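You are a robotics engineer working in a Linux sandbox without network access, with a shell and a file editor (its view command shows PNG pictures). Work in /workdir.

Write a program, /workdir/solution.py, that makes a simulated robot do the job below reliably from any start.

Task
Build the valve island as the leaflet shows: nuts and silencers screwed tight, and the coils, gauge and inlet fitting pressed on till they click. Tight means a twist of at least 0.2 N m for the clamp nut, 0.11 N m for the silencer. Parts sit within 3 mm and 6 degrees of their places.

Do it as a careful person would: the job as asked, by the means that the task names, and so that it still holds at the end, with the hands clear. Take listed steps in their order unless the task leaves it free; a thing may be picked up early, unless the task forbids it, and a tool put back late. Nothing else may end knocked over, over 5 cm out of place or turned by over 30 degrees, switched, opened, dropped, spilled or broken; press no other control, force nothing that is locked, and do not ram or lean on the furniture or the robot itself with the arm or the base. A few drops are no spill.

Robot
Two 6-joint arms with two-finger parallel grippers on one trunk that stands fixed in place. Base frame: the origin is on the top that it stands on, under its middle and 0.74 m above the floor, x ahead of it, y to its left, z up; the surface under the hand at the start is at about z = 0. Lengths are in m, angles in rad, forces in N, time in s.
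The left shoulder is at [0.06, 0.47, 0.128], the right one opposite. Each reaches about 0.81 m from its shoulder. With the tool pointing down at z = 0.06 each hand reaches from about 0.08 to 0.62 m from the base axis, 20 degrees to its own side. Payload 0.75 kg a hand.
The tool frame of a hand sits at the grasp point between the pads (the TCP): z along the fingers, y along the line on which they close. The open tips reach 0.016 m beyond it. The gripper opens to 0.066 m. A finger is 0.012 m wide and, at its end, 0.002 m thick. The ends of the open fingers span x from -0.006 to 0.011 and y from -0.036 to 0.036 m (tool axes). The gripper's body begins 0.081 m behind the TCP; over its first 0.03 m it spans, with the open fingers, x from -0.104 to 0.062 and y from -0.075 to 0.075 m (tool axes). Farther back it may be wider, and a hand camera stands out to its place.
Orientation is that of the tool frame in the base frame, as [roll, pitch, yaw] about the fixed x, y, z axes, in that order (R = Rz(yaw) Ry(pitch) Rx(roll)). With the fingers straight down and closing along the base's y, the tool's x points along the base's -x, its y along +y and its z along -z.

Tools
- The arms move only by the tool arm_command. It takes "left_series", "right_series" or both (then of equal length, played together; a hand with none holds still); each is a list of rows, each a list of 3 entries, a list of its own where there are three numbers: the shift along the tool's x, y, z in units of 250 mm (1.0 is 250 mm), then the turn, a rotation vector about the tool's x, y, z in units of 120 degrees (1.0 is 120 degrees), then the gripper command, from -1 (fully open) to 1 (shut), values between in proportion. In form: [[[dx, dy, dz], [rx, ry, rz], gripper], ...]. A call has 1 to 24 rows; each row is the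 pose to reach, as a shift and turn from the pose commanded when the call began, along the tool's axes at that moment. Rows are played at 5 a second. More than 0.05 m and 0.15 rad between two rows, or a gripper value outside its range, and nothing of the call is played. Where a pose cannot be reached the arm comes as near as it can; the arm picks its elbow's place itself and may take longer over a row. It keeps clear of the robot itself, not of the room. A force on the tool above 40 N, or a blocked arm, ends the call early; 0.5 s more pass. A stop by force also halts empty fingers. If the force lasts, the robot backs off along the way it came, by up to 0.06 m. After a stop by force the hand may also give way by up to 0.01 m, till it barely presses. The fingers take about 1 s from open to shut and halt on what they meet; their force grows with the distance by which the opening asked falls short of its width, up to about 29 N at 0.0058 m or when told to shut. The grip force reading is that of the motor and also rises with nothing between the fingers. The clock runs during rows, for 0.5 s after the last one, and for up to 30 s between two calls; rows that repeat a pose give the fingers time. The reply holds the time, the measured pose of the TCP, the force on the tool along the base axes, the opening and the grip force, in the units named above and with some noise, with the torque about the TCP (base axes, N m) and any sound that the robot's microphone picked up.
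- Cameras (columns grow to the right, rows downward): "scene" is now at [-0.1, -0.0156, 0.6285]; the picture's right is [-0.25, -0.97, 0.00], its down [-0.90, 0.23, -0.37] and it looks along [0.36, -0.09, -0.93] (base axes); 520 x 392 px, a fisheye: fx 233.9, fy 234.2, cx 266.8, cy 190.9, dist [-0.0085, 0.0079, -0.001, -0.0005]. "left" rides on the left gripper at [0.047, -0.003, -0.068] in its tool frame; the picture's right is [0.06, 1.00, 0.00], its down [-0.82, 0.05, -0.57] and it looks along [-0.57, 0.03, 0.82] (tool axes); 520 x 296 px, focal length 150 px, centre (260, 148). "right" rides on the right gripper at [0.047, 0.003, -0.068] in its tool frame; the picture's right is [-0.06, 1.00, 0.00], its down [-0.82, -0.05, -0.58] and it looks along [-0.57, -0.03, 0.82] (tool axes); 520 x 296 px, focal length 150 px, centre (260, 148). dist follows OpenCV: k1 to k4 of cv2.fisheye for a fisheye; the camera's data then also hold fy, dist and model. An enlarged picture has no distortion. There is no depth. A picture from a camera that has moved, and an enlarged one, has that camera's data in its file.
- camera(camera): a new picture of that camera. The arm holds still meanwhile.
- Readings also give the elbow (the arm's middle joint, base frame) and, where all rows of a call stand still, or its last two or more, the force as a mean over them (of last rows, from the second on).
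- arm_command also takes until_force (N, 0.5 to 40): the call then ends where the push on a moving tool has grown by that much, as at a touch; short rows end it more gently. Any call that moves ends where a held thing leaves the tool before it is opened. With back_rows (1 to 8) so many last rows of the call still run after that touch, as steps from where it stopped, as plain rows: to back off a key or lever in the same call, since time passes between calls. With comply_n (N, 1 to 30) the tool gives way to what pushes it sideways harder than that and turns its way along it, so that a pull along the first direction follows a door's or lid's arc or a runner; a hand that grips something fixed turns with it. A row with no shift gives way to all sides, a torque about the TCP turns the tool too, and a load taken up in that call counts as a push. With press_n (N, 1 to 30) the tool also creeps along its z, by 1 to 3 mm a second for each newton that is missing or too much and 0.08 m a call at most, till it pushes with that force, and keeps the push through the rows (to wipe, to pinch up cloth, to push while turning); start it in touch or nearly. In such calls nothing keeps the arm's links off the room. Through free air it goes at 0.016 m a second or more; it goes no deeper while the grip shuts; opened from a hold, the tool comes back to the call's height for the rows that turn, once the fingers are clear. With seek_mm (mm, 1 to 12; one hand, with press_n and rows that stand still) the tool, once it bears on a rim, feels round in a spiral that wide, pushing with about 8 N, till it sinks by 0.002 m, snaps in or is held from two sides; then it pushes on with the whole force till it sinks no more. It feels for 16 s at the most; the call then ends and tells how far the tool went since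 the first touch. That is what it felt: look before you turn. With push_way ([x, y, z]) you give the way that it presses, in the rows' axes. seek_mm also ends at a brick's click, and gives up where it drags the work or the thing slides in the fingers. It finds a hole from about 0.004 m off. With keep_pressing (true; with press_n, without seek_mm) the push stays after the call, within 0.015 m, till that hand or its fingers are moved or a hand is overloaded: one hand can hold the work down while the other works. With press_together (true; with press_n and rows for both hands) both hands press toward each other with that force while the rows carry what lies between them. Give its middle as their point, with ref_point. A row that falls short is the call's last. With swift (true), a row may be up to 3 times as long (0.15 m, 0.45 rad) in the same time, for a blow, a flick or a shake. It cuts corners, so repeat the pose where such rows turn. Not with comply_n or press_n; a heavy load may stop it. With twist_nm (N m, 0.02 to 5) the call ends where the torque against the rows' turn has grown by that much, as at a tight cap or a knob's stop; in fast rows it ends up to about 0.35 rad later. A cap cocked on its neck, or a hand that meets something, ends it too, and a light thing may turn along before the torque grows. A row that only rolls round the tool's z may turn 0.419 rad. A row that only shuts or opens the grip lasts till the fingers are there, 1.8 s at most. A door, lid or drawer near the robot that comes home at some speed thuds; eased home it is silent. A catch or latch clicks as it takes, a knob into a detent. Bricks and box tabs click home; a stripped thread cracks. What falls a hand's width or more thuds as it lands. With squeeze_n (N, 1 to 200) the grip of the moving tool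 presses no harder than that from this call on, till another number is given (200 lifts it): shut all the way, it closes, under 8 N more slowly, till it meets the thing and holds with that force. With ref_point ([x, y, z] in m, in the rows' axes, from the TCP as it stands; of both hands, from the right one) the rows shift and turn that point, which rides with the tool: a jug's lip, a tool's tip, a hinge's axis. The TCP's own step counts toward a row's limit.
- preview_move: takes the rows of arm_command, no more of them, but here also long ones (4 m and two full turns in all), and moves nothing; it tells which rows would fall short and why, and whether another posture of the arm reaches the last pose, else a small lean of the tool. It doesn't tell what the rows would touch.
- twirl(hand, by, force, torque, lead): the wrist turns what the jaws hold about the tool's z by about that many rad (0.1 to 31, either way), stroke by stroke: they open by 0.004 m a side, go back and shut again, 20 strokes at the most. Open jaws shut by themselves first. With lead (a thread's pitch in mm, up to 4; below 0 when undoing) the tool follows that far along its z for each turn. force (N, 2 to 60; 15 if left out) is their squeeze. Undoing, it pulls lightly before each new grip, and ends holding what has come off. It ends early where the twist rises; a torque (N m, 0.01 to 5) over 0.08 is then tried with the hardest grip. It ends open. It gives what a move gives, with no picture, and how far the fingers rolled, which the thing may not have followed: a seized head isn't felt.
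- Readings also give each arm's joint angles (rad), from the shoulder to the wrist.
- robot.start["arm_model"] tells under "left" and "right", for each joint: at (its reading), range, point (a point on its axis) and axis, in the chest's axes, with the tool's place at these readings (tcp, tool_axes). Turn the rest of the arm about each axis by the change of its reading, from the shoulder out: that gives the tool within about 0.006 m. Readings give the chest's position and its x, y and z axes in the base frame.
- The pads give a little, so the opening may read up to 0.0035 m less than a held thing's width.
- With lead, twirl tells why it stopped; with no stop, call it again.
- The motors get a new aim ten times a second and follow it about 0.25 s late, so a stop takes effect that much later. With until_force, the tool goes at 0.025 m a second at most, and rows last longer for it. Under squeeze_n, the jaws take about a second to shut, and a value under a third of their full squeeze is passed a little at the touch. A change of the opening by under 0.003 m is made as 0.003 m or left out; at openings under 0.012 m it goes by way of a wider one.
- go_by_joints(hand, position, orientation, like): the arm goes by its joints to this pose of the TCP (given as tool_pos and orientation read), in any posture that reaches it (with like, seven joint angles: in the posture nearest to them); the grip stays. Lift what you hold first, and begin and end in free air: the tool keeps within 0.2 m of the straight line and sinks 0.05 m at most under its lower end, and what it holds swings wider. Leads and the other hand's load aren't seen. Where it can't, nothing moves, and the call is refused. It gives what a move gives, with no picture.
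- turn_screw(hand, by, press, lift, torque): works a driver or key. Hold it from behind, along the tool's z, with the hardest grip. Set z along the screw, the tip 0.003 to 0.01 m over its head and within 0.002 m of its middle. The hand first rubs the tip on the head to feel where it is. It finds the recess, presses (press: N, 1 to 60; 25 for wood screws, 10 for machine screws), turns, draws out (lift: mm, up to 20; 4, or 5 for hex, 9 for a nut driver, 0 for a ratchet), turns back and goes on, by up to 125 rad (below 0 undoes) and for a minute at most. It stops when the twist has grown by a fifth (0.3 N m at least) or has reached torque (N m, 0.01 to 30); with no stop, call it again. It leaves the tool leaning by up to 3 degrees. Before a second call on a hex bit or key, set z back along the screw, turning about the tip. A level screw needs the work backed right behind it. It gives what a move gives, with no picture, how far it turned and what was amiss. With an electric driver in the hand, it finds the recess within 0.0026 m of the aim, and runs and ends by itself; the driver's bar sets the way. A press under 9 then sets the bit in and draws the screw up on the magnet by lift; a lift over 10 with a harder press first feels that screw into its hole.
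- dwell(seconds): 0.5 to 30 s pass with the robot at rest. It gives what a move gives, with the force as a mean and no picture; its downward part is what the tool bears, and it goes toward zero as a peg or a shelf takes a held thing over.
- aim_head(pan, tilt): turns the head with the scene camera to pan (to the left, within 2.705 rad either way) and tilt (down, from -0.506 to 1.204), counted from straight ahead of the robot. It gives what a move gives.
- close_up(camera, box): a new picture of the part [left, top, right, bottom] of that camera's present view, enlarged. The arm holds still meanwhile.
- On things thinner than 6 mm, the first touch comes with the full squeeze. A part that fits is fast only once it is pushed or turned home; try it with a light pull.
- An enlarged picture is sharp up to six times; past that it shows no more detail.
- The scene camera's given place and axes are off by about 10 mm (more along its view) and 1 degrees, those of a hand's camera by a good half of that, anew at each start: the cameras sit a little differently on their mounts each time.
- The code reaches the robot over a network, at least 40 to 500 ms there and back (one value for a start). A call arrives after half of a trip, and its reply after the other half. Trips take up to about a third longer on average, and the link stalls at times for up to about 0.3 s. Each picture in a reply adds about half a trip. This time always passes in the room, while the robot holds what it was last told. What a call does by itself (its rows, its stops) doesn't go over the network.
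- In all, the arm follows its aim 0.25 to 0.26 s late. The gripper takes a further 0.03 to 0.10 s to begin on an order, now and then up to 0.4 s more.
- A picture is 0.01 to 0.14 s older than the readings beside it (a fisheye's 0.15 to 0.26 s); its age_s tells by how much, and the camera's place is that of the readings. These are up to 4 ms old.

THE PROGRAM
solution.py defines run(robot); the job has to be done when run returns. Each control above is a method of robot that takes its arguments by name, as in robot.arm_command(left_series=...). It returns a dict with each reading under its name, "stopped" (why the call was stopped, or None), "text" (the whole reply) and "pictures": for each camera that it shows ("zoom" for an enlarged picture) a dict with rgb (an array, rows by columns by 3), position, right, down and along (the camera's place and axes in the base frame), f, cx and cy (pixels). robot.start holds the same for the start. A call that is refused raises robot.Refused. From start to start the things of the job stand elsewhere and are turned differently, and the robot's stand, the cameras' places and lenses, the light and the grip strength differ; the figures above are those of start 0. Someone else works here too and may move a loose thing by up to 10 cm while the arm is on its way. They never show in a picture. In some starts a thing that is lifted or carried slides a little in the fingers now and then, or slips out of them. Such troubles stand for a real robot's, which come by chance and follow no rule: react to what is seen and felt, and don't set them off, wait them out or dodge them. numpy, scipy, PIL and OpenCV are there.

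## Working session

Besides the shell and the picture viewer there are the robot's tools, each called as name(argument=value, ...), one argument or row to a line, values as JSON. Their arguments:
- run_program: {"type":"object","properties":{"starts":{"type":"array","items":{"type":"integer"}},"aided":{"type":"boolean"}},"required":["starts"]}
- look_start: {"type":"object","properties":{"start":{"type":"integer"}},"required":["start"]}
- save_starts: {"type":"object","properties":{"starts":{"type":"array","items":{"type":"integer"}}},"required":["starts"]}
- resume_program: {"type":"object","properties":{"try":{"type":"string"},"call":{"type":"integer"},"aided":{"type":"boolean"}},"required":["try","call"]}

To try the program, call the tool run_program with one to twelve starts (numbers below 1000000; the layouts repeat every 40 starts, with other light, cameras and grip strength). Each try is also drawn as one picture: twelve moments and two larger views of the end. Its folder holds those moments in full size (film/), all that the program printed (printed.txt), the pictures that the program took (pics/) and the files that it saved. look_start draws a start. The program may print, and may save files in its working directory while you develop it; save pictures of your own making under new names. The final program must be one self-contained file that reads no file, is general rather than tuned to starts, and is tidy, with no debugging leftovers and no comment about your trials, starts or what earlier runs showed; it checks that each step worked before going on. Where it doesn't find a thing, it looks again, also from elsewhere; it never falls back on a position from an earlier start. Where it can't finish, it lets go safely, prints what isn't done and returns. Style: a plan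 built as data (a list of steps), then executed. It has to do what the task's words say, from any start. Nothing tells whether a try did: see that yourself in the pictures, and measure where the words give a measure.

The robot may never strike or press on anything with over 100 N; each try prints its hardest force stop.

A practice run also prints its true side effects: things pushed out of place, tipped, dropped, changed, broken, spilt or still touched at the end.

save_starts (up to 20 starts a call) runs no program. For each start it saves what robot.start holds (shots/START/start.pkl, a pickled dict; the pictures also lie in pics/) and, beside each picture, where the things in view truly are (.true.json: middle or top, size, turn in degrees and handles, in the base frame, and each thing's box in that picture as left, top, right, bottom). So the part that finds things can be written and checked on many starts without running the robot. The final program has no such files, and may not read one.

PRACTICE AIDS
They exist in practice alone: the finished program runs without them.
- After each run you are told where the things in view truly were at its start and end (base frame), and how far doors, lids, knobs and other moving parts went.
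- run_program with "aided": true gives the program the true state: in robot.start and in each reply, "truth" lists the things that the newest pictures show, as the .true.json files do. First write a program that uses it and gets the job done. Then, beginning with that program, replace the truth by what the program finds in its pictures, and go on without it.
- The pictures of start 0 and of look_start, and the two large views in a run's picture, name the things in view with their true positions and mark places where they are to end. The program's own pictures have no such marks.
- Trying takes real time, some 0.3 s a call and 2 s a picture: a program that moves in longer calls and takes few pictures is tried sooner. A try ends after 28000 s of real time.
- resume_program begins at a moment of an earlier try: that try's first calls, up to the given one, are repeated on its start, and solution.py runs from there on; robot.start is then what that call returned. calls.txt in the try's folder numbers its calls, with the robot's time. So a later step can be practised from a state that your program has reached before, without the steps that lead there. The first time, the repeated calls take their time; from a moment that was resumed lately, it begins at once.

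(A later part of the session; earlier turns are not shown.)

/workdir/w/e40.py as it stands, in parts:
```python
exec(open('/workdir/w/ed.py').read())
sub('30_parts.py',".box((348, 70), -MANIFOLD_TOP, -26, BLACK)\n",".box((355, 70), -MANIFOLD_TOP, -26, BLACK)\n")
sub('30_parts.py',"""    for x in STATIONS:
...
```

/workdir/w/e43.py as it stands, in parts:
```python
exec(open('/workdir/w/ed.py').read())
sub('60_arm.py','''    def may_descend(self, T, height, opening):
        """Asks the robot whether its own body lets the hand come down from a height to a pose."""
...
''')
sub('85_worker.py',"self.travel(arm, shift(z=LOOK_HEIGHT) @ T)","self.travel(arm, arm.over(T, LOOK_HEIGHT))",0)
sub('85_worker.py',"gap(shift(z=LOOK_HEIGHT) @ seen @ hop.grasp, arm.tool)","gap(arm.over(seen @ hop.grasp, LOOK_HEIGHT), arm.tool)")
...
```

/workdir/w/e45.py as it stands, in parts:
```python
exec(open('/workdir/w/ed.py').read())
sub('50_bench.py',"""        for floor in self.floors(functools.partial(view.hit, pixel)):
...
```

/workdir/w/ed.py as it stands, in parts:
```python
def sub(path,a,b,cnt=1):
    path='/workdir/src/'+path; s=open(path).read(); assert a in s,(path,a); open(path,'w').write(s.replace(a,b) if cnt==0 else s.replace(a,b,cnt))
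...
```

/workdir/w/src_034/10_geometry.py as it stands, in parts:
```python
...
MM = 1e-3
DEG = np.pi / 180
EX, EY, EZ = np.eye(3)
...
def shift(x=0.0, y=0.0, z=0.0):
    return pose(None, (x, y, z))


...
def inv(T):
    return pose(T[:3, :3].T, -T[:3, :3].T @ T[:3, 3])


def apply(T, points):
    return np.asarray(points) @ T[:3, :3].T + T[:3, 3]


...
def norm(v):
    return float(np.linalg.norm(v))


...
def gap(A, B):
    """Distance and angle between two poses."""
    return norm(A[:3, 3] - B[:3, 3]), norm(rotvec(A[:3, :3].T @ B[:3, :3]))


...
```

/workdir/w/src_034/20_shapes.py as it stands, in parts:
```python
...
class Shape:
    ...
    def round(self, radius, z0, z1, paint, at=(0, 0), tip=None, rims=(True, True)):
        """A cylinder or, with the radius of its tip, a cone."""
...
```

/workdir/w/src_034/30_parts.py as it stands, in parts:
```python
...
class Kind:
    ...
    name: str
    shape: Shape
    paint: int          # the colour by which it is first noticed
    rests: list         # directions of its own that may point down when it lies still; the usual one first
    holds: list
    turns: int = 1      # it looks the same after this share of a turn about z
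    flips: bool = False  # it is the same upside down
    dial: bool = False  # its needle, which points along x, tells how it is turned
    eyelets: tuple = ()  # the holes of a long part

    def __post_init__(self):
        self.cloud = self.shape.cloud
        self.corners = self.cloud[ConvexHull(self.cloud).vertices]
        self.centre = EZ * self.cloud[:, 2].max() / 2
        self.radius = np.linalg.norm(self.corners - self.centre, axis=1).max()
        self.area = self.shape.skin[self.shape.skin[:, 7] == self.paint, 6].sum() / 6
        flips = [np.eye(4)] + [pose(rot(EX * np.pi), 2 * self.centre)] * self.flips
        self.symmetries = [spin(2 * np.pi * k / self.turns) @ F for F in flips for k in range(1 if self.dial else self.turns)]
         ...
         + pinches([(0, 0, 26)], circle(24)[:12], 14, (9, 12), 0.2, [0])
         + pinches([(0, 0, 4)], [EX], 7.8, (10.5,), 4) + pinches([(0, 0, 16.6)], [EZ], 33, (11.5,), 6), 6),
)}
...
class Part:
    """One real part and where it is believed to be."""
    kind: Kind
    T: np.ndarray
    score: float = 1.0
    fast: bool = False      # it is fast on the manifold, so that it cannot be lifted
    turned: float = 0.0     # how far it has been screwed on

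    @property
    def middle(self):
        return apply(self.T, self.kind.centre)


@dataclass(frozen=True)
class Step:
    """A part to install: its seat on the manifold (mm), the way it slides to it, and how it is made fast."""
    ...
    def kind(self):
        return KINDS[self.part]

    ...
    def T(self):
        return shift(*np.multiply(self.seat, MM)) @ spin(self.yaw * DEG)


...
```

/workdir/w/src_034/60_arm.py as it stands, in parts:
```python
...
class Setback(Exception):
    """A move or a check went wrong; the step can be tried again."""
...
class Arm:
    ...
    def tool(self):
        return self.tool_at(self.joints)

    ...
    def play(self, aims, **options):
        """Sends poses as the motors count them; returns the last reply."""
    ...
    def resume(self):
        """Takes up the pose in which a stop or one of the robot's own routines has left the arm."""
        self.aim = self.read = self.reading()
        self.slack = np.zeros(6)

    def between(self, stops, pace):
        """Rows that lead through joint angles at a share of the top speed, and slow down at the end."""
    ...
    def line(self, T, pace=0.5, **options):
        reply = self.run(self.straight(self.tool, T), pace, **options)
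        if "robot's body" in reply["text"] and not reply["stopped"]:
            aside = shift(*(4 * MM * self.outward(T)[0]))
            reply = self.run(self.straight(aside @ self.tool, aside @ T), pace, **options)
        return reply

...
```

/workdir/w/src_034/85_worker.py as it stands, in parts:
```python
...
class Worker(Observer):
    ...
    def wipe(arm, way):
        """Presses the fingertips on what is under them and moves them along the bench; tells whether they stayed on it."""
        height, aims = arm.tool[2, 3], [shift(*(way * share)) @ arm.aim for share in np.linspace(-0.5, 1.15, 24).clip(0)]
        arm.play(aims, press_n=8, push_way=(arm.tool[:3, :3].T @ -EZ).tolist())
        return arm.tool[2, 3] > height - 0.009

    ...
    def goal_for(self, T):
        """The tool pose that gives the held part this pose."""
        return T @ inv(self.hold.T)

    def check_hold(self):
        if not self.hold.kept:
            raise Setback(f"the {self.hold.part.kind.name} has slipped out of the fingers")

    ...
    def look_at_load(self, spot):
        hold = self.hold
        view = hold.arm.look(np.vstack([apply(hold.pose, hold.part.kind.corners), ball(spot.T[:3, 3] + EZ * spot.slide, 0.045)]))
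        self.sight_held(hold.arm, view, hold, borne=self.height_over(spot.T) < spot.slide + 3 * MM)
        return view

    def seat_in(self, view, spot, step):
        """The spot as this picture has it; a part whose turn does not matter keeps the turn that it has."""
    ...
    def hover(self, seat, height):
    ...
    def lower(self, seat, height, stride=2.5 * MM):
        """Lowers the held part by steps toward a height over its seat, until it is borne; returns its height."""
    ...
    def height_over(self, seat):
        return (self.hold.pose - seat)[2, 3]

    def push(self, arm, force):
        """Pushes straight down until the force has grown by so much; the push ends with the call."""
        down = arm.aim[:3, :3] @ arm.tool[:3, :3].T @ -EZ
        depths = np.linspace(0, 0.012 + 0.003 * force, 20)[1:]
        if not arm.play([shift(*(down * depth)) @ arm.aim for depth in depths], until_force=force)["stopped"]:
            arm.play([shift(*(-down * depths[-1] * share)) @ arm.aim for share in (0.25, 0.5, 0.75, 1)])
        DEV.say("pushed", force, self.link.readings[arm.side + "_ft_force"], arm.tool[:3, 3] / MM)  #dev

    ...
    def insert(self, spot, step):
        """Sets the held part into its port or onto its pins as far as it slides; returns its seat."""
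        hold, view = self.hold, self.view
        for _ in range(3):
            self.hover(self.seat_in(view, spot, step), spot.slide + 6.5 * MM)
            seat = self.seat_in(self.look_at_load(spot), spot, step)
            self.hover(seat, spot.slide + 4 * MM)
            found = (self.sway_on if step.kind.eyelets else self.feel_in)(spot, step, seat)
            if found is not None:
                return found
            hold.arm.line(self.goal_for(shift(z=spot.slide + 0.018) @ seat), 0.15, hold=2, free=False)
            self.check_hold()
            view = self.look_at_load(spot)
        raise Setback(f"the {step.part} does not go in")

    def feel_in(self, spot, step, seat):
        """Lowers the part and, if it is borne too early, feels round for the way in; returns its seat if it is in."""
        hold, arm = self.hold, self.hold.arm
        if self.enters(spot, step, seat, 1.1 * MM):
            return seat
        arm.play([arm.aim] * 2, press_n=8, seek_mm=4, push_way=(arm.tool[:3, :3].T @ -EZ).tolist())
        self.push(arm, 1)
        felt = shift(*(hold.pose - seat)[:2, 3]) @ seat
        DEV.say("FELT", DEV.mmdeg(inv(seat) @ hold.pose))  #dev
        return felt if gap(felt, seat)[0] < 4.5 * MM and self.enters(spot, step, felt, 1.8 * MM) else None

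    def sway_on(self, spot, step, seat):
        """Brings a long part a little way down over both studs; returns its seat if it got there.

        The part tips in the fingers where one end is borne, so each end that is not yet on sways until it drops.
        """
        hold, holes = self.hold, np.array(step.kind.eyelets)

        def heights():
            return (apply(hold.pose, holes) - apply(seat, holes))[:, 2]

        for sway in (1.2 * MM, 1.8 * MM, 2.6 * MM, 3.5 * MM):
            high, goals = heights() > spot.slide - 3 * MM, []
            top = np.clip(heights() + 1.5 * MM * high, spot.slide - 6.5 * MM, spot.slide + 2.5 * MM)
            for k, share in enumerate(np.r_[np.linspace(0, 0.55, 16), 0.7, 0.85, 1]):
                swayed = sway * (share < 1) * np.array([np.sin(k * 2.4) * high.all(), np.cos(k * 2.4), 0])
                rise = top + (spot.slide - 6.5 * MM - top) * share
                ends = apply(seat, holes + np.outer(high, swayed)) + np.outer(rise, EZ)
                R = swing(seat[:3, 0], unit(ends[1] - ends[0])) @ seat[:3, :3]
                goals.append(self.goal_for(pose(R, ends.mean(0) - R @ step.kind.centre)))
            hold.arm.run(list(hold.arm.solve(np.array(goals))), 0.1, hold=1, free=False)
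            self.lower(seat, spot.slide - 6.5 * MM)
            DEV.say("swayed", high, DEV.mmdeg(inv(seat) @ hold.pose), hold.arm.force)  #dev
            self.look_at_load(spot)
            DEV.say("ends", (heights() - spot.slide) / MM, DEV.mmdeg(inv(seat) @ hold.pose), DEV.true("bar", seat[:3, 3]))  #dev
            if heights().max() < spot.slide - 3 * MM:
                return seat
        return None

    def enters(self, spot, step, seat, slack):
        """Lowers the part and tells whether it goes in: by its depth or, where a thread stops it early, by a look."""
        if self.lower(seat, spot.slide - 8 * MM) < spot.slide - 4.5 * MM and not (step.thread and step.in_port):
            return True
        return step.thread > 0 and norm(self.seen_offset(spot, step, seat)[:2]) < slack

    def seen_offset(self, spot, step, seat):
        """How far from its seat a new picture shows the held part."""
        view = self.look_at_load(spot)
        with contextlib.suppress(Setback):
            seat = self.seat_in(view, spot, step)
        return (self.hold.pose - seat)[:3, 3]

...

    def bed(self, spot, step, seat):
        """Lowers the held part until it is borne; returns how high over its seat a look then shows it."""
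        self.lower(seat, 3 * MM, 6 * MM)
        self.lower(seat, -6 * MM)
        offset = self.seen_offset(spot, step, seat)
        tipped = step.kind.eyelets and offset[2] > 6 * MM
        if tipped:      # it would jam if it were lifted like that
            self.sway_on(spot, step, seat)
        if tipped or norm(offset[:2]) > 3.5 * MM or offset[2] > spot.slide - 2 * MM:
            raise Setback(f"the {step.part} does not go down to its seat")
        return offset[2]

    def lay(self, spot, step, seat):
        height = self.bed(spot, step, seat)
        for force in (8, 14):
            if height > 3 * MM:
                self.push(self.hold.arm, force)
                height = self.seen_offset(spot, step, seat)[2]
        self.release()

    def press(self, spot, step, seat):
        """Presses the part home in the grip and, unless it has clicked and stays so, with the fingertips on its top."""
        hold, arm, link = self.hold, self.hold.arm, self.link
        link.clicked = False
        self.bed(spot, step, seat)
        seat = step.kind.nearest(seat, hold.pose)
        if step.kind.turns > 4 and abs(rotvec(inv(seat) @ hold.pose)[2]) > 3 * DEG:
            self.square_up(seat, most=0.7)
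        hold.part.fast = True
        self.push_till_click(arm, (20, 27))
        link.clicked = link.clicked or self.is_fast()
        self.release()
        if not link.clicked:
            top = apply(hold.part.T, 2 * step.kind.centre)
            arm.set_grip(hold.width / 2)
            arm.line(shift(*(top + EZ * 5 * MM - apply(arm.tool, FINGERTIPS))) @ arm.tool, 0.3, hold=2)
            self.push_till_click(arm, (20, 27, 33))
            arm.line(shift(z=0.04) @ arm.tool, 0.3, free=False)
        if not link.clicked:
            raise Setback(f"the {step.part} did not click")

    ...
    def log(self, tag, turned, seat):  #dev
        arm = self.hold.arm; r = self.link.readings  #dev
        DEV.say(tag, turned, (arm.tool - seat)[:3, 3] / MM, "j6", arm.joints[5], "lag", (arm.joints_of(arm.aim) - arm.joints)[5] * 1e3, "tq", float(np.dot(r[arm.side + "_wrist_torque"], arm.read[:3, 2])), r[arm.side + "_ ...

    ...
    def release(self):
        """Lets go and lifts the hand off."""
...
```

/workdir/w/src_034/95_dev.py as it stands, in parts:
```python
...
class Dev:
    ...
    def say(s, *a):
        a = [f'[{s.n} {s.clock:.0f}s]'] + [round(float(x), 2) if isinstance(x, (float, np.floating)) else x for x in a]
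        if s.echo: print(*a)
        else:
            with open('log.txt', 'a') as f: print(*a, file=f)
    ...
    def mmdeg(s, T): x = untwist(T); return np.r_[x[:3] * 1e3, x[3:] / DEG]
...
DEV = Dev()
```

run_program(
  starts=[33,67,27,35,28,2],
)

```text
start 33: the program ran to its end; ended at 1298 s after 747 calls; force stops 0; side effects: none; picture: runs/036_start33/film.png
truly, at the start (base frame, m): clamp bar middle [0.313, 0.059, 0.005], turned -95.0 degrees; seal plate middle [0.23, 0.387, 0.017], turned -90.0 degrees; blue valve middle [0.389, 0.017, 0.028], turned 115.0 degrees; seal plate middle [0.23, 0.341, 0.017], turned -92.0 degrees; red valve middle [0.13, 0.043, 0.028], turned -90.0 degrees; seal plate middle [0.23, 0.291, 0.017], turned -90.0 degrees; blue valve middle [0.398, 0.347, 0.028], turned 175.0 degrees; seal plate middle [0.23, 0.243, 0.017], turned -90.0 degrees; silver valve middle [0.469, 0.166, 0.028], turned -20.0 degrees; solenoid coil middle [0.384, -0.227, 0.013], turned -147.0 degrees; solenoid coil middle [0.312, -0.115, 0.013], turned -128.0 degrees; solenoid coil middle [0.169, -0.351, 0.013], turned -123.0 degrees; solenoid coil middle [0.338, -0.299, 0.013], turned 71.0 degrees; clamp nut middle [0.199, 0.118, 0.008], turned 67.0 degrees; clamp nut middle [0.392, -0.071, 0.008], turned -131.0 degrees; silencer middle [0.3, -0.478, 0.009], turned 112.0 degrees
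truly, at the end (base frame, m): clamp bar middle [0.313, 0.059, 0.005], turned -95.0 degrees; seal plate middle [0.23, 0.387, 0.017], turned -90.0 degrees; blue valve middle [0.389, 0.017, 0.028], turned 115.0 degrees; seal plate middle [0.23, 0.341, 0.017], turned -92.0 degrees; red valve middle [0.13, 0.043, 0.028], turned -90.0 degrees; seal plate middle [0.23, 0.291, 0.017], turned -90.0 degrees; blue valve middle [0.398, 0.347, 0.028], turned 175.0 degrees; seal plate middle [0.23, 0.243, 0.017], turned -90.0 degrees; silver valve middle [0.469, 0.166, 0.028], turned -20.0 degrees; solenoid coil middle [0.384, -0.227, 0.013], turned -147.0 degrees; solenoid coil middle [0.312, -0.115, 0.013], turned -128.0 degrees; solenoid coil middle [0.169, -0.351, 0.013], turned -123.0 degrees; solenoid coil middle [0.338, -0.299, 0.013], turned 71.0 degrees; clamp nut middle [0.199, 0.118, 0.008], turned 67.0 degrees; clamp nut middle [0.392, -0.071, 0.008], turned -131.0 degrees; silencer middle [0.3, -0.478, 0.009], turned 112.0 degrees

start 67: the program ran to its end; ended at 1227 s after 728 calls; force stops 0; side effects: none; picture: runs/036_start67/film.png
truly, at the start (base frame, m): clamp bar middle [0.49, -0.203, 0.005], turned -108.0 degrees; seal plate middle [0.28, 0.287, 0.017], turned -90.0 degrees; blue valve middle [0.122, 0.114, 0.028], turned 43.0 degrees; seal plate middle [0.28, 0.239, 0.017], turned -90.0 degrees; red valve middle [0.384, -0.221, 0.028], turned 154.0 degrees; seal plate middle [0.28, 0.191, 0.017], turned -90.0 degrees; blue valve middle [0.363, 0.261, 0.028], turned 91.0 degrees; seal plate middle [0.28, 0.143, 0.017], turned -90.0 degrees; silver valve middle [0.408, 0.338, 0.028], turned -149.0 degrees; solenoid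 coil middle [0.433, -0.355, 0.013], turned 7.0 degrees; solenoid coil middle [0.174, -0.522, 0.013], turned -163.0 degrees; solenoid coil middle [0.233, -0.041, 0.013], turned 71.0 degrees; solenoid coil middle [0.414, -0.45, 0.013], turned -116.0 degrees; clamp nut middle [0.561, 0.106, 0.008], turned -135.0 degrees; clamp nut middle [0.182, -0.055, 0.008], turned 79.0 degrees; silencer middle [0.423, -0.056, 0.009], turned -85.0 degrees
truly, at the end (base frame, m): clamp bar middle [0.49, -0.203, 0.005], turned -108.0 degrees; seal plate middle [0.28, 0.287, 0.017], turned -90.0 degrees; blue valve middle [0.122, 0.114, 0.028], turned 43.0 degrees; seal plate middle [0.28, 0.239, 0.017], turned -90.0 degrees; red valve middle [0.384, -0.221, 0.028], turned 154.0 degrees; seal plate middle [0.28, 0.191, 0.017], turned -90.0 degrees; blue valve middle [0.363, 0.261, 0.028], turned 91.0 degrees; seal plate middle [0.28, 0.143, 0.017], turned -90.0 degrees; silver valve middle [0.408, 0.338, 0.028], turned -149.0 degrees; solenoid coil middle [0.433, -0.355, 0.013], turned 7.0 degrees; solenoid coil middle [0.174, -0.522, 0.013], turned -163.0 degrees; solenoid coil middle [0.233, -0.041, 0.013], turned 71.0 degrees; solenoid coil middle [0.414, -0.45, 0.013], turned -116.0 degrees; clamp nut middle [0.561, 0.106, 0.008], turned -135.0 degrees; clamp nut middle [0.182, -0.055, 0.008], turned 79.0 degrees; silencer middle [0.423, -0.056, 0.009], turned -85.0 degrees

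start 27: the program ran to its end; ended at 1222 s after 720 calls; force stops 0; side effects: none; picture: runs/036_start27/film.png
truly, at the start (base frame, m): clamp bar middle [0.49, -0.203, 0.005], turned -108.0 degrees; seal plate middle [0.28, 0.287, 0.017], turned -90.0 degrees; blue valve middle [0.122, 0.114, 0.028], turned 43.0 degrees; seal plate middle [0.28, 0.239, 0.017], turned -90.0 degrees; red valve middle [0.384, -0.221, 0.028], turned 154.0 degrees; seal plate middle [0.28, 0.191, 0.017], turned -90.0 degrees; blue valve middle [0.363, 0.261, 0.028], turned 91.0 degrees; seal plate middle [0.28, 0.143, 0.017], turned -90.0 degrees; silver valve middle [0.408, 0.338, 0.028], turned -149.0 degrees; solenoid coil middle [0.433, -0.355, 0.013], turned 7.0 degrees; solenoid coil middle [0.174, -0.522, 0.013], turned -163.0 degrees; solenoid coil middle [0.233, -0.041, 0.013], turned 71.0 degrees; solenoid coil middle [0.414, -0.45, 0.013], turned -116.0 degrees; clamp nut middle [0.561, 0.106, 0.008], turned -135.0 degrees; clamp nut middle [0.182, -0.055, 0.008], turned 79.0 degrees; silencer middle [0.423, -0.056, 0.009], turned -85.0 degrees
truly, at the end (base frame, m): clamp bar middle [0.49, -0.203, 0.005], turned -108.0 degrees; seal plate middle [0.28, 0.287, 0.017], turned -90.0 degrees; blue valve middle [0.122, 0.114, 0.028], turned 43.0 degrees; seal plate middle [0.28, 0.239, 0.017], turned -90.0 degrees; red valve middle [0.384, -0.221, 0.028], turned 154.0 degrees; seal plate middle [0.28, 0.191, 0.017], turned -90.0 degrees; blue valve middle [0.363, 0.261, 0.028], turned 91.0 degrees; seal plate middle [0.28, 0.143, 0.017], turned -90.0 degrees; silver valve middle [0.408, 0.338, 0.028], turned -149.0 degrees; solenoid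 coil middle [0.433, -0.355, 0.013], turned 7.0 degrees; solenoid coil middle [0.174, -0.522, 0.013], turned -163.0 degrees; solenoid coil middle [0.233, -0.041, 0.013], turned 71.0 degrees; solenoid coil middle [0.414, -0.45, 0.013], turned -116.0 degrees; clamp nut middle [0.182, -0.055, 0.008], turned 79.0 degrees; silencer middle [0.423, -0.056, 0.009], turned -85.0 degrees; silencer middle [0.357, -0.112, 0.009], turned 143.0 degrees

start 35: the program ran to its end; ended at 1458 s after 777 calls; force stops 0; side effects: none; picture: runs/036_start35/film.png
truly, at the start (base frame, m): clamp bar middle [0.38, 0.091, 0.005], turned 174.0 degrees; seal plate middle [0.23, 0.287, 0.017], turned -90.0 degrees; blue valve middle [0.392, 0.031, 0.028], turned -80.0 degrees; seal plate middle [0.23, 0.239, 0.017], turned -90.0 degrees; red valve middle [0.336, 0.224, 0.028], turned -30.0 degrees; seal plate middle [0.23, 0.191, 0.017], turned -90.0 degrees; blue valve middle [0.071, 0.346, 0.028], turned -108.0 degrees; seal plate middle [0.23, 0.143, 0.017], turned -90.0 degrees; silver valve middle [0.043, 0.199, 0.028], turned -12.0 degrees; solenoid coil middle [0.4, -0.141, 0.013], turned 153.0 degrees; solenoid coil middle [0.413, -0.223, 0.013], turned 7.0 degrees; solenoid coil middle [0.305, -0.215, 0.013], turned 160.0 degrees; solenoid coil middle [0.184, -0.196, 0.013], turned 94.0 degrees; clamp nut middle [0.155, 0.028, 0.008], turned -15.0 degrees; clamp nut middle [0.117, -0.151, 0.008], turned -71.0 degrees; silencer middle [0.344, -0.089, 0.009], turned -46.0 degrees
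truly, at the end (base frame, m): clamp bar middle [0.38, 0.091, 0.005], turned 174.0 degrees; seal plate middle [0.23, 0.287, 0.017], turned -90.0 degrees; blue valve middle [0.392, 0.031, 0.028], turned -80.0 degrees; seal plate middle [0.23, 0.239, 0.017], turned -90.0 degrees; red valve middle [0.336, 0.224, 0.028], turned -30.0 degrees; seal plate middle [0.23, 0.191, 0.017], turned -90.0 degrees; blue valve middle [0.071, 0.346, 0.028], turned -108.0 degrees; seal plate middle [0.23, 0.143, 0.017], turned -90.0 degrees; silver valve middle [0.043, 0.199, 0.028], turned -12.0 degrees; solenoid coil middle [0.4, -0.141, 0.013], turned 153.0 degrees; solenoid coil middle [0.413, -0.223, 0.013], turned 7.0 degrees; solenoid coil middle [0.305, -0.215, 0.013], turned 160.0 degrees; solenoid coil middle [0.184, -0.196, 0.013], turned 94.0 degrees; clamp nut middle [0.155, 0.028, 0.008], turned -15.0 degrees; clamp nut middle [0.117, -0.151, 0.008], turned -71.0 degrees; silencer middle [0.344, -0.089, 0.009], turned -46.0 degrees

start 28: the program ran to its end; ended at 1643 s after 801 calls; force stops 0; side effects: none; picture: runs/036_start28/film.png
truly, at the start (base frame, m): clamp bar middle [0.438, 0.007, 0.005], turned -18.0 degrees; seal plate middle [0.28, 0.387, 0.017], turned -90.0 degrees; blue valve middle [0.508, 0.293, 0.028], turned -7.0 degrees; seal plate middle [0.28, 0.339, 0.017], turned -90.0 degrees; red valve middle [0.367, 0.214, 0.028], turned -169.0 degrees; seal plate middle [0.28, 0.291, 0.017], turned -90.0 degrees; blue valve middle [0.389, 0.346, 0.028], turned -13.0 degrees; seal plate middle [0.28, 0.243, 0.017], turned -90.0 degrees; silver valve middle [0.41, 0.446, 0.028], turned -119.0 degrees; solenoid coil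 middle [0.226, -0.429, 0.013], turned 38.0 degrees; solenoid coil middle [0.228, -0.122, 0.013], turned -24.0 degrees; solenoid coil middle [0.463, -0.389, 0.013], turned 81.0 degrees; solenoid coil middle [0.517, -0.213, 0.013], turned 176.0 degrees; clamp nut middle [0.361, -0.08, 0.008], turned -160.0 degrees; clamp nut middle [0.457, -0.121, 0.008], turned -159.0 degrees; silencer middle [0.459, -0.186, 0.009], turned 91.0 degrees
truly, at the end (base frame, m): clamp bar middle [0.438, 0.007, 0.005], turned -18.0 degrees; seal plate middle [0.28, 0.387, 0.017], turned -90.0 degrees; blue valve middle [0.508, 0.293, 0.028], turned -7.0 degrees; seal plate middle [0.28, 0.339, 0.017], turned -90.0 degrees; red valve middle [0.367, 0.214, 0.028], turned -169.0 degrees; seal plate middle [0.28, 0.291, 0.017], turned -90.0 degrees; blue valve middle [0.389, 0.346, 0.028], turned -13.0 degrees; seal plate middle [0.28, 0.243, 0.017], turned -90.0 degrees; silver valve middle [0.41, 0.446, 0.028], turned -119.0 degrees; solenoid coil middle [0.226, -0.429, 0.013], turned 38.0 degrees; solenoid coil middle [0.228, -0.122, 0.013], turned -24.0 degrees; solenoid coil middle [0.463, -0.389, 0.013], turned 81.0 degrees; solenoid coil middle [0.517, -0.213, 0.013], turned 176.0 degrees; clamp nut middle [0.361, -0.08, 0.008], turned -160.0 degrees; clamp nut middle [0.457, -0.121, 0.008], turned -159.0 degrees; silencer middle [0.459, -0.186, 0.009], turned 91.0 degrees

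start 2: the program ran to its end; ended at 1408 s after 743 calls; force stops 0; side effects: none; picture: runs/036_start2/film.png
truly, at the start (base frame, m): clamp bar middle [0.217, -0.134, 0.005], turned 101.0 degrees; seal plate middle [0.28, 0.337, 0.017], turned -90.0 degrees; blue valve middle [0.461, 0.28, 0.028], turned 146.0 degrees; seal plate middle [0.28, 0.289, 0.017], turned -90.0 degrees; red valve middle [0.491, -0.089, 0.028], turned 172.0 degrees; seal plate middle [0.28, 0.241, 0.017], turned -90.0 degrees; blue valve middle [0.423, -0.111, 0.028], turned -30.0 degrees; seal plate middle [0.28, 0.193, 0.017], turned -90.0 degrees; silver valve middle [0.396, 0.355, 0.028], turned -67.0 degrees; solenoid coil middle [0.36, -0.08, 0.013], turned 104.0 degrees; solenoid coil middle [0.463, -0.212, 0.013], turned 128.0 degrees; solenoid coil middle [0.357, -0.261, 0.013], turned 82.0 degrees; solenoid coil middle [0.474, -0.4, 0.013], turned 112.0 degrees; clamp nut middle [0.362, 0.177, 0.008], turned -88.0 degrees; clamp nut middle [0.123, 0.037, 0.008], turned -98.0 degrees; silencer middle [0.41, -0.028, 0.009], turned -169.0 degrees
truly, at the end (base frame, m): clamp bar middle [0.217, -0.134, 0.005], turned 101.0 degrees; seal plate middle [0.28, 0.337, 0.017], turned -90.0 degrees; blue valve middle [0.461, 0.28, 0.028], turned 146.0 degrees; seal plate middle [0.28, 0.289, 0.017], turned -90.0 degrees; red valve middle [0.491, -0.089, 0.028], turned 172.0 degrees; seal plate middle [0.28, 0.241, 0.017], turned -90.0 degrees; blue valve middle [0.423, -0.111, 0.028], turned -30.0 degrees; seal plate middle [0.28, 0.193, 0.017], turned -90.0 degrees; silver valve middle [0.396, 0.355, 0.028], turned -67.0 degrees; solenoid coil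 middle [0.36, -0.08, 0.013], turned 104.0 degrees; solenoid coil middle [0.463, -0.212, 0.013], turned 128.0 degrees; solenoid coil middle [0.357, -0.261, 0.013], turned 82.0 degrees; solenoid coil middle [0.474, -0.4, 0.013], turned 112.0 degrees; clamp nut middle [0.362, 0.177, 0.008], turned -88.0 degrees; clamp nut middle [0.123, 0.037, 0.008], turned -98.0 degrees; silencer middle [0.41, -0.028, 0.009], turned -169.0 degrees
the inlet fitting is not where it was
```

```bash
cd /workdir; cat > w/fit.py <<'EOF'
import re,glob,sys,numpy as np,collections
R=[]
for r in [r for p in sys.argv[1:] for r in sorted(glob.glob(f'/workdir/runs/{p}*'))]:
    for l in open(r+'/log.txt'):
        if 'SETBACK' in l or 'CRASH' in l: print(r[-11:],l.strip()[:120])
        if 'OUTCOME' in l:
            t=l.split('OUTCOME')[1].split(); v=[float(x) for x in re.findall(r'-?\d+\.?\d*',l.split(' at ')[1])]
            R.append(dict(r=r[-7:],n=l.split()[0],s=t[0],ok=t[1]=='True',at=v[:3],end=v[3:6],piv=v[6],z=v[9],x=v[7],tilt=v[10],hex=v[11],op=v[12]))
for s in sorted({x['s'] for x in R}):
    for name,f in (('z<32.5',lambda x:x['z']<32.5),('32.5-35.7',lambda x:32.5<=x['z']<35.7),('z>35.7',lambda x:x['z']>=35.7)):
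        for g,h in (('flat',lambda x:x['op']<14.2),('corner',lambda x:x['op']>=14.2)):
            a=[x for x in R if x['s']==s and f(x) and h(x)]
            if a: print(f"{s:7}{name:10}{g:7} n={len(a):2} ok={sum(x['ok'] for x in a):2} pivots>5:",sorted(round(x['piv']) for x in a if x['piv']>5))
EOF
python3 w/fit.py 036
```

```text
/036_start2 [56 157s] SETBACK the right arm was stopped: stopped in row 7 (right hand): the held thing left the tool; the commanded 
P      z<32.5    flat    n= 7 ok= 5 pivots>5: []
P      z<32.5    corner  n= 2 ok= 1 pivots>5: []
P      32.5-35.7 flat    n= 6 ok= 4 pivots>5: []
P      32.5-35.7 corner  n= 3 ok= 3 pivots>5: [5, 7]
P      z>35.7    flat    n=10 ok= 8 pivots>5: []
R      z<32.5    flat    n=12 ok= 8 pivots>5: [15]
R      z<32.5    corner  n= 3 ok= 3 pivots>5: []
R      32.5-35.7 flat    n= 3 ok= 3 pivots>5: []
R      32.5-35.7 corner  n= 1 ok= 1 pivots>5: []
R      z>35.7    flat    n= 8 ok= 5 pivots>5: []
S4     z<32.5    flat    n=22 ok=18 pivots>5: [6, 10, 10, 10, 11, 15, 25, 29]
S4     z<32.5    corner  n= 5 ok= 5 pivots>5: [7, 13, 32]
S4     32.5-35.7 flat    n= 8 ok= 8 pivots>5: [7, 25]
S4     32.5-35.7 corner  n= 4 ok= 3 pivots>5: [29, 30]
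S4     z>35.7    flat    n=17 ok=17 pivots>5: [21]
direct z<32.5    flat    n=19 ok=19 pivots>5: []
direct z<32.5    corner  n=10 ok=10 pivots>5: []
direct 32.5-35.7 flat    n= 4 ok= 4 pivots>5: []
direct 32.5-35.7 corner  n= 5 ok= 5 pivots>5: []
direct z>35.7    flat    n=10 ok=10 pivots>5: []
```

```bash
cd /workdir; cat > w/e46.py <<'EOF'
exec(open('/workdir/w/ed.py').read())
W='85_worker.py'
between(W,'''        hold, view = self.hold, self.view
        for _ in range(3):''','''    def sway_on(''','''        hold, view = self.hold, self.view
        for attempt in range(3):
            self.hover(self.seat_in(view, spot, step), spot.slide + 6.5 * MM)
            seat = self.seat_in(self.look_at_load(spot), spot, step)
            self.hover(seat, spot.slide + 4 * MM)
            if step.kind.eyelets:
                found = self.sway_on(spot, step, seat)
            else:
                found = self.feel_in(spot, step, seat, gently=step.kind.slim and attempt < 2)
            if found is not None:
                return found
            self.draw_off(self.goal_for(shift(z=spot.slide + 0.018) @ seat))
            before, view = hold.T, self.look_at_load(spot)
            if before[:3, 2] @ hold.T[:3, 2] < np.cos(12 * DEG):
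                break
        raise Setback(f"the {step.part} does not go in")

    def draw_off(self, T):
        """Lifts the held part off its spot; one that jams on the way is left there."""
        hold = self.hold
        hold.arm.line(T, 0.15, hold=2, free=False)
        self.check_hold()
        if (T - hold.arm.tool)[2, 3] > 6 * MM and hold.arm.force[2] < -10:
            hold.arm.line(shift(z=-6 * MM) @ hold.arm.tool, 0.15, hold=1, free=False)
            hold.jammed = True
            raise Setback(f"the {hold.part.kind.name} has jammed")

    def feel_in(self, spot, step, seat, gently):
        """Lowers the part and, if it is borne too early, feels round for the way in; returns its seat if it is in."""
        hold, arm = self.hold, self.hold.arm
        if self.enters(spot, step, seat, 1.1 * MM):
            return seat
        if gently:
            self.spiral(spot, seat)
        else:
            arm.play([arm.aim] * 2, press_n=8, seek_mm=4, push_way=arm.downward)
        self.push(arm, 1)
        felt = shift(*(hold.pose - seat)[:2, 3]) @ seat
        DEV.say("FELT", DEV.mmdeg(inv(seat) @ hold.pose))  #dev
        return felt if gap(felt, seat)[0] < 4.5 * MM and self.enters(spot, step, felt, 1.8 * MM) else None

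    def spiral(self, spot, seat):
        """Leads the part round its port in widening circles, with a light push, until it sinks."""
        arm, turns = self.hold.arm, np.arange(21) * 0.9
        arm.resume()
        middle = shift(*(seat - self.hold.pose)[:2, 3]) @ arm.read
        for radii, force in (((0.3, 1.2), 2), ((1.2, 2.0), 2), ((2.0, 2.8), 2), ((1.8, 0.4), 4)):
            middle[2, 3], radii = arm.read[2, 3], np.linspace(*radii, len(turns)) * MM
            aims = [shift(r * np.cos(turn), r * np.sin(turn)) @ middle for r, turn in zip(radii, turns)]
            arm.play(aims + [middle] * 3, press_n=force, push_way=arm.downward)
            DEV.say("spiral", DEV.mmdeg(inv(seat) @ self.hold.pose), arm.force)  #dev
            if self.height_over(seat) < spot.slide - 2.2 * MM:
                break

''')
sub(W,'press_n=8, push_way=(arm.tool[:3, :3].T @ -EZ).tolist())','press_n=8, push_way=arm.downward)')
sub('60_arm.py','''    @property
    def joints(self):''','''    @property
    def downward(self):
        """Straight down, in the tool's axes."""
        return (self.tool[:3, :3].T @ -EZ).tolist()

    @property
    def joints(self):''')
sub('30_parts.py','''    eyelets: tuple = ()  # the holes of a long part
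''','''    slim: bool = False  # it tips in the fingers when its end is dragged
    eyelets: tuple = ()  # the holes of a long part
''')
sub('30_parts.py','''[EZ], 33, (11.5,), 6), 6),''','''[EZ], 33, (11.5,), 6), 6, slim=True),''')
between(W,'''    def bed(self''','''    def press(self''','''    def bed(self, spot, step, seat):
        """Lowers the held part until it is borne; returns how high over its seat a look then shows it."""
        self.lower(seat, 3 * MM, 6 * MM)
        self.lower(seat, -6 * MM)
        offset = self.seen_offset(spot, step, seat)
        if step.kind.eyelets:       # once it is on both studs it stays there: it would jam if it were lifted
            if self.ends_over(seat).max() < spot.slide - 2 * MM or self.sway_on(spot, step, seat) is not None:
                return self.height_over(seat)
        elif norm(offset[:2]) < 3.5 * MM and offset[2] < spot.slide - 2 * MM:
            return offset[2]
        raise Setback(f"the {step.part} does not go down to its seat")

    def lay(self, spot, step, seat):
        """Lets go of the part at its seat; a long one that sticks on the way slides down by its own weight."""
        height = self.bed(spot, step, seat)
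        for force in (8, 14):
            if height > 3 * MM and not step.kind.eyelets:
                self.push(self.hold.arm, force)
                height = self.seen_offset(spot, step, seat)[2]
        self.release()

''')
sub(W,'''        hold, holes = self.hold, np.array(step.kind.eyelets)

        def heights():
            return (apply(hold.pose, holes) - apply(seat, holes))[:, 2]

''','''        hold, holes = self.hold, np.array(step.kind.eyelets)
''')
sub(W,'heights()','self.ends_over(seat)',0)
sub(W,'''    def push(self, arm, force):''','''    def ends_over(self, seat):
        holes = np.array(self.hold.part.kind.eyelets)
        return (apply(self.hold.pose, holes) - apply(seat, holes))[:, 2]

    def push(self, arm, force):''')
EOF
python3 w/e46.py; grep -n "class Hold" -B2 -A28 src/*.py | cut -d- -f3- ; bash w/lg.sh 034_start68 150 260 "island\|settled\|lowered" | cut -c1-170 | head -30;  bash w/lg.sh 034_start35 890 925 "island\|settled\|lowered" | cut -c1-170; bash w/lg.sh 034_start67 122 140 "island\|settled\|lowered" | cut -c1-170
```

```text
@dataclass
src/70_planning.py:73:class Hold:
    """A part in a hand, with its pose in the tool's frame and the spot that it is bound for."""
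    arm: Arm
    part: Part
    T: np.ndarray
    width: float
    spot: Spot
    origin: np.ndarray      # the tool's pose when it took hold

    @property
    def load(self):
        return apply(self.T, self.part.kind.corners)

    @property
    def pose(self):
        return self.arm.tool @ self.T

    @property
    def kept(self):
        return abs(self.arm.opening - self.width) < 4.5 * MM


class Surroundings:
    """What a hand must keep clear of."""

    def __init__(self, bench, without=None):
        self.bench, self.without = bench, without
        self.cloud = bench.cloud(without)
        self.tree = cKDTree(self.cloud)
[150 312s] seated silencer 0.79 [-0.18 0.2 0.7 0.3 -0.1 171.4 ] [0.79 0.66 0.79 0.79 0.65 0.78 0.64 0.52 0.59]
[150 312s] RESULT silencer [-0.1 0.17 0.7 0.07 0.2 -8.6 ] TRUE [318 138 48] y-129 t0
[150 312s] saved real 384 cpu 44
[150 312s] STEP 1 silencer
[150 312s] hop silencer right cost 15.59 legs 2 slant 60.0 checked 8 [460.39 -302.04 10.13 -95.1 26.99 -66.82] -> [323.02 -139.45 24.16 0. 0. 14.3 ]
[152 322s] > arm_command {} right hand out of reach, approached as far as the arm can: row 11 (row 11: joint 5 at its end (1 is at the shoulder); short by 0.021 m and 0.0
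[155 326s] part silencer 0.76 [2.95 -6.36 0.55] low 0.66
[155 326s] hop silencer right cost 15.36 legs 2 slant 60.0 checked 7 [463.44 -308.54 10.33 -96.73 25.19 -67.68] -> [323.02 -139.45 24.16 0. 0. 14.3 ]
[158 334s] at grasp [0.76 0.03 -1.25 0.1 -0.31 -0.11] [3.9 1. 8. ]
[159 335s] at grasp [0.68 -0.04 -1.3 0.04 -0.2 -0.22] [-12.5 -5.9 6.5]
[160 337s] gripped 16.8 18.0 33.0
[161 339s] > arm_command {} right hand out of reach, approached as far as the arm can: row 5 (row 5: joint 5 at its end (1 is at the shoulder); short by 0.008 m and 0.017
[161 339s] SETBACK the right arm was stopped: stopped in row 6 (right hand): the held thing left the tool; the commanded pose is now the measured one
[162 341s] carry_on the right arm cannot reach there
[163 342s] carry_on the silencer is not where it was
[164 343s] > arm_command {} right hand out of reach, approached as far as the arm can: row 2 (row 2: joint 5 at its end (1 is at the shoulder); short by 0.005 m and 0.0 r
[165 344s] > arm_command {} right hand out of reach, approached as far as the arm can: row 2 (row 2: joint 5 at its end (1 is at the shoulder); short by 0.017 m and 0.0 r
[175 346s] survey [('inlet fitting', 0.58), ('silencer', 0.51)] missing [] strays [[0.324, -0.665, 0.0], [0.171, 0.507, 0.0]]
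[175 346s] hop silencer right cost 9.28 legs 2 slant 45.0 checked 4 [387.7 -357.88 9.53 -86.79 21.25 26.39] -> [323.02 -139.45 24.16 0. 0. 74.3 ]
[176 352s] > arm_command {} right hand out of reach, approached as far as the arm can: row 2 (row 2: joint 5 at its end (1 is at the shoulder); short by 0.016 m and 0.0 r
[177 354s] > arm_command {} right hand out of reach, approached as far as the arm can: row 2 (row 2: joint 5 at its end (1 is at the shoulder); short by 0.017 m and 0.0 r
[177 354s] SETBACK the right arm does not get there
[178 355s] > arm_command {} right hand out of reach, approached as far as the arm can: row 2 (row 2: joint 5 at its end (1 is at the shoulder); short by 0.006 m and 0.0 r
[178 355s] hop silencer right cost 11.04 legs 2 slant 60.0 checked 21 [387.7 -357.88 9.53 -86.79 21.25 26.39] -> [323.02 -139.45 24.16 0. 0. 74.3 ]
[179 357s] > arm_command {} right hand out of reach, approached as far as the arm can: row 2 (row 2: joint 5 at its end (1 is at the shoulder); short by 0.02 m and 0.0 ra
[180 358s] > arm_command {} right hand out of reach, approached as far as the arm can: row 2 (row 2: joint 5 at its end (1 is at the shoulder); short by 0.016 m and 0.017
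[180 358s] SETBACK the right arm does not get there
[181 359s] > arm_command {} right hand out of reach, approached as far as the arm can: row 2 (row 2: joint 5 at its end (1 is at the shoulder); short by 0.008 m and 0.0 r
[181 359s] hop silencer right cost 11.1 legs 2 slant 60.0 checked 30 [387.7 -357.88 9.53 -86.79 21.25 26.39] -> [323.02 -139.45 24.16 0. 0. 74.3 ]
[182 362s] > arm_command {} right hand out of reach, approached as far as the arm can: row 2 (row 2: joint 5 at its end (1 is at the shoulder); short by 0.016 m and 0.017
[895 1175s] hop silver valve left cost 5.54 legs 1 slant 30.0 checked 24 [46.89 198.86 0.62 1.14 0.26 -10.4 ] -> [258.85 -156.45 38.01 0. 0. -89.28]
[900 1194s] part silver valve 0.89 [0.18 1.5 0.4 ] low 0.71
[903 1194s] hop silver valve left cost 5.51 legs 1 slant 30.0 checked 7 [46.96 199.59 0.31 -0.48 0.35 -11.13] -> [258.85 -156.45 38.01 0. 0. -89.28]
[906 1201s] at grasp [0.86 1.13 -0.09 0.12 -0.01 -0.21] [-1.1 -1.3 2.4]
[907 1203s] gripped 57.5 58.0 32.5
[908 1207s] > arm_command {} left hand out of reach, approached as far as the arm can: row 15 (row 15: the arm would meet the robot's body; short by 0.007 m and 0.087 rad
[909 1208s] > arm_command {} left hand out of reach, approached as far as the arm can: row 2 (row 2: the arm would meet the robot's body; short by 0.01 m and 0.105 rad)
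[909 1208s] SETBACK the left arm does not get there
[909 1208s] hop silver valve left cost 7.7 legs 1 slant 29.99 checked 5 [46.96 199.59 0.31 -0.48 0.35 -11.13] -> [258.85 -156.45 38.01 0. 0. -89.28]
[910 1210s] > arm_command {} left hand out of reach, approached as far as the arm can: row 2 (row 2: the arm would meet the robot's body; short by 0.011 m and 0.122 rad)
[911 1212s] > arm_command {} left hand out of reach, approached as far as the arm can: row 2 (row 2: the arm would meet the robot's body; short by 0.011 m and 0.122 rad)
[911 1212s] SETBACK the left arm does not get there
[122 255s] tighten 0 [-0.62 -0.59 39.64] j6 -0.72 lag 56.12 tq -0.26 [0.0, -0.9, 0.2] 16.4
[123 256s] tighten 0 [-0.42 -0.79 39.85] j6 -0.68 lag 53.05 tq -0.24 [1.6, -1.7, 0.8] 16.4
[128 261s] seated silencer 0.68 [0.04 -0.14 0.27 0.14 -0.21 9.08] [0.65 0.65 0.6 0.66 0.68 0.59 0.54 0.51 0.45]
[128 261s] part silencer 0.61 [1.3 1.69 -1.45] low 22.9
[128 261s] RESULT silencer [-0.04 -0.2 0.27 0.14 -0.21 9.08] TRUE [318 38 48] y70 t0
[128 261s] saved real 346 cpu 40
[128 261s] STEP 1 silencer
[128 261s] hop silencer right cost 14.92 legs 2 slant 60.0 checked 7 [345.62 -133.85 8.72 -85.28 31.21 -24.37] -> [317.6 -240.16 23.97 0. 0. 14.46]
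[130 272s] > arm_command {} right hand out of reach, approached as far as the arm can: row 13 (row 13: joint 5 at its end (1 is at the shoulder); short by 0.01 m and 0.01
[131 272s] > arm_command {} right hand out of reach, approached as far as the arm can: row 2 (row 2: joint 5 at its end (1 is at the shoulder); short by 0.012 m and 0.017
[131 272s] SETBACK the right arm does not get there
[133 272s] hop silencer right cost 19.66 legs 3 slant 90.0 checked 22 [345.62 -133.85 8.72 -85.28 31.21 -24.37] -> [201.87 -160.57 9.53 -88.89 -20.07 27.07]
[136 278s] part silencer 0.77 [-0.99 -0.2 0.37] low -0.46
[137 278s] neighbours 1 0.92 588.23 [0.6 -0.53 1.16] [-0.15 -0.97 0.02]
[137 278s] hop silencer right cost 21.79 legs 3 slant 90.0 checked 27 [343.36 -133.02 10.27 -76.3 51.2 -5.83] -> [79.43 -81.87 9.53 -64.18 64.29 -23.43]
[139 285s] at grasp [-1.88 -1.26 -2.51 0.07 -0.62 0.05] [0. 0.9 2.1]
[140 286s] at grasp [-1.43 -1.26 -0.45 0.08 -0.28 0.37] [-1.6 -3.1 3.2]
```

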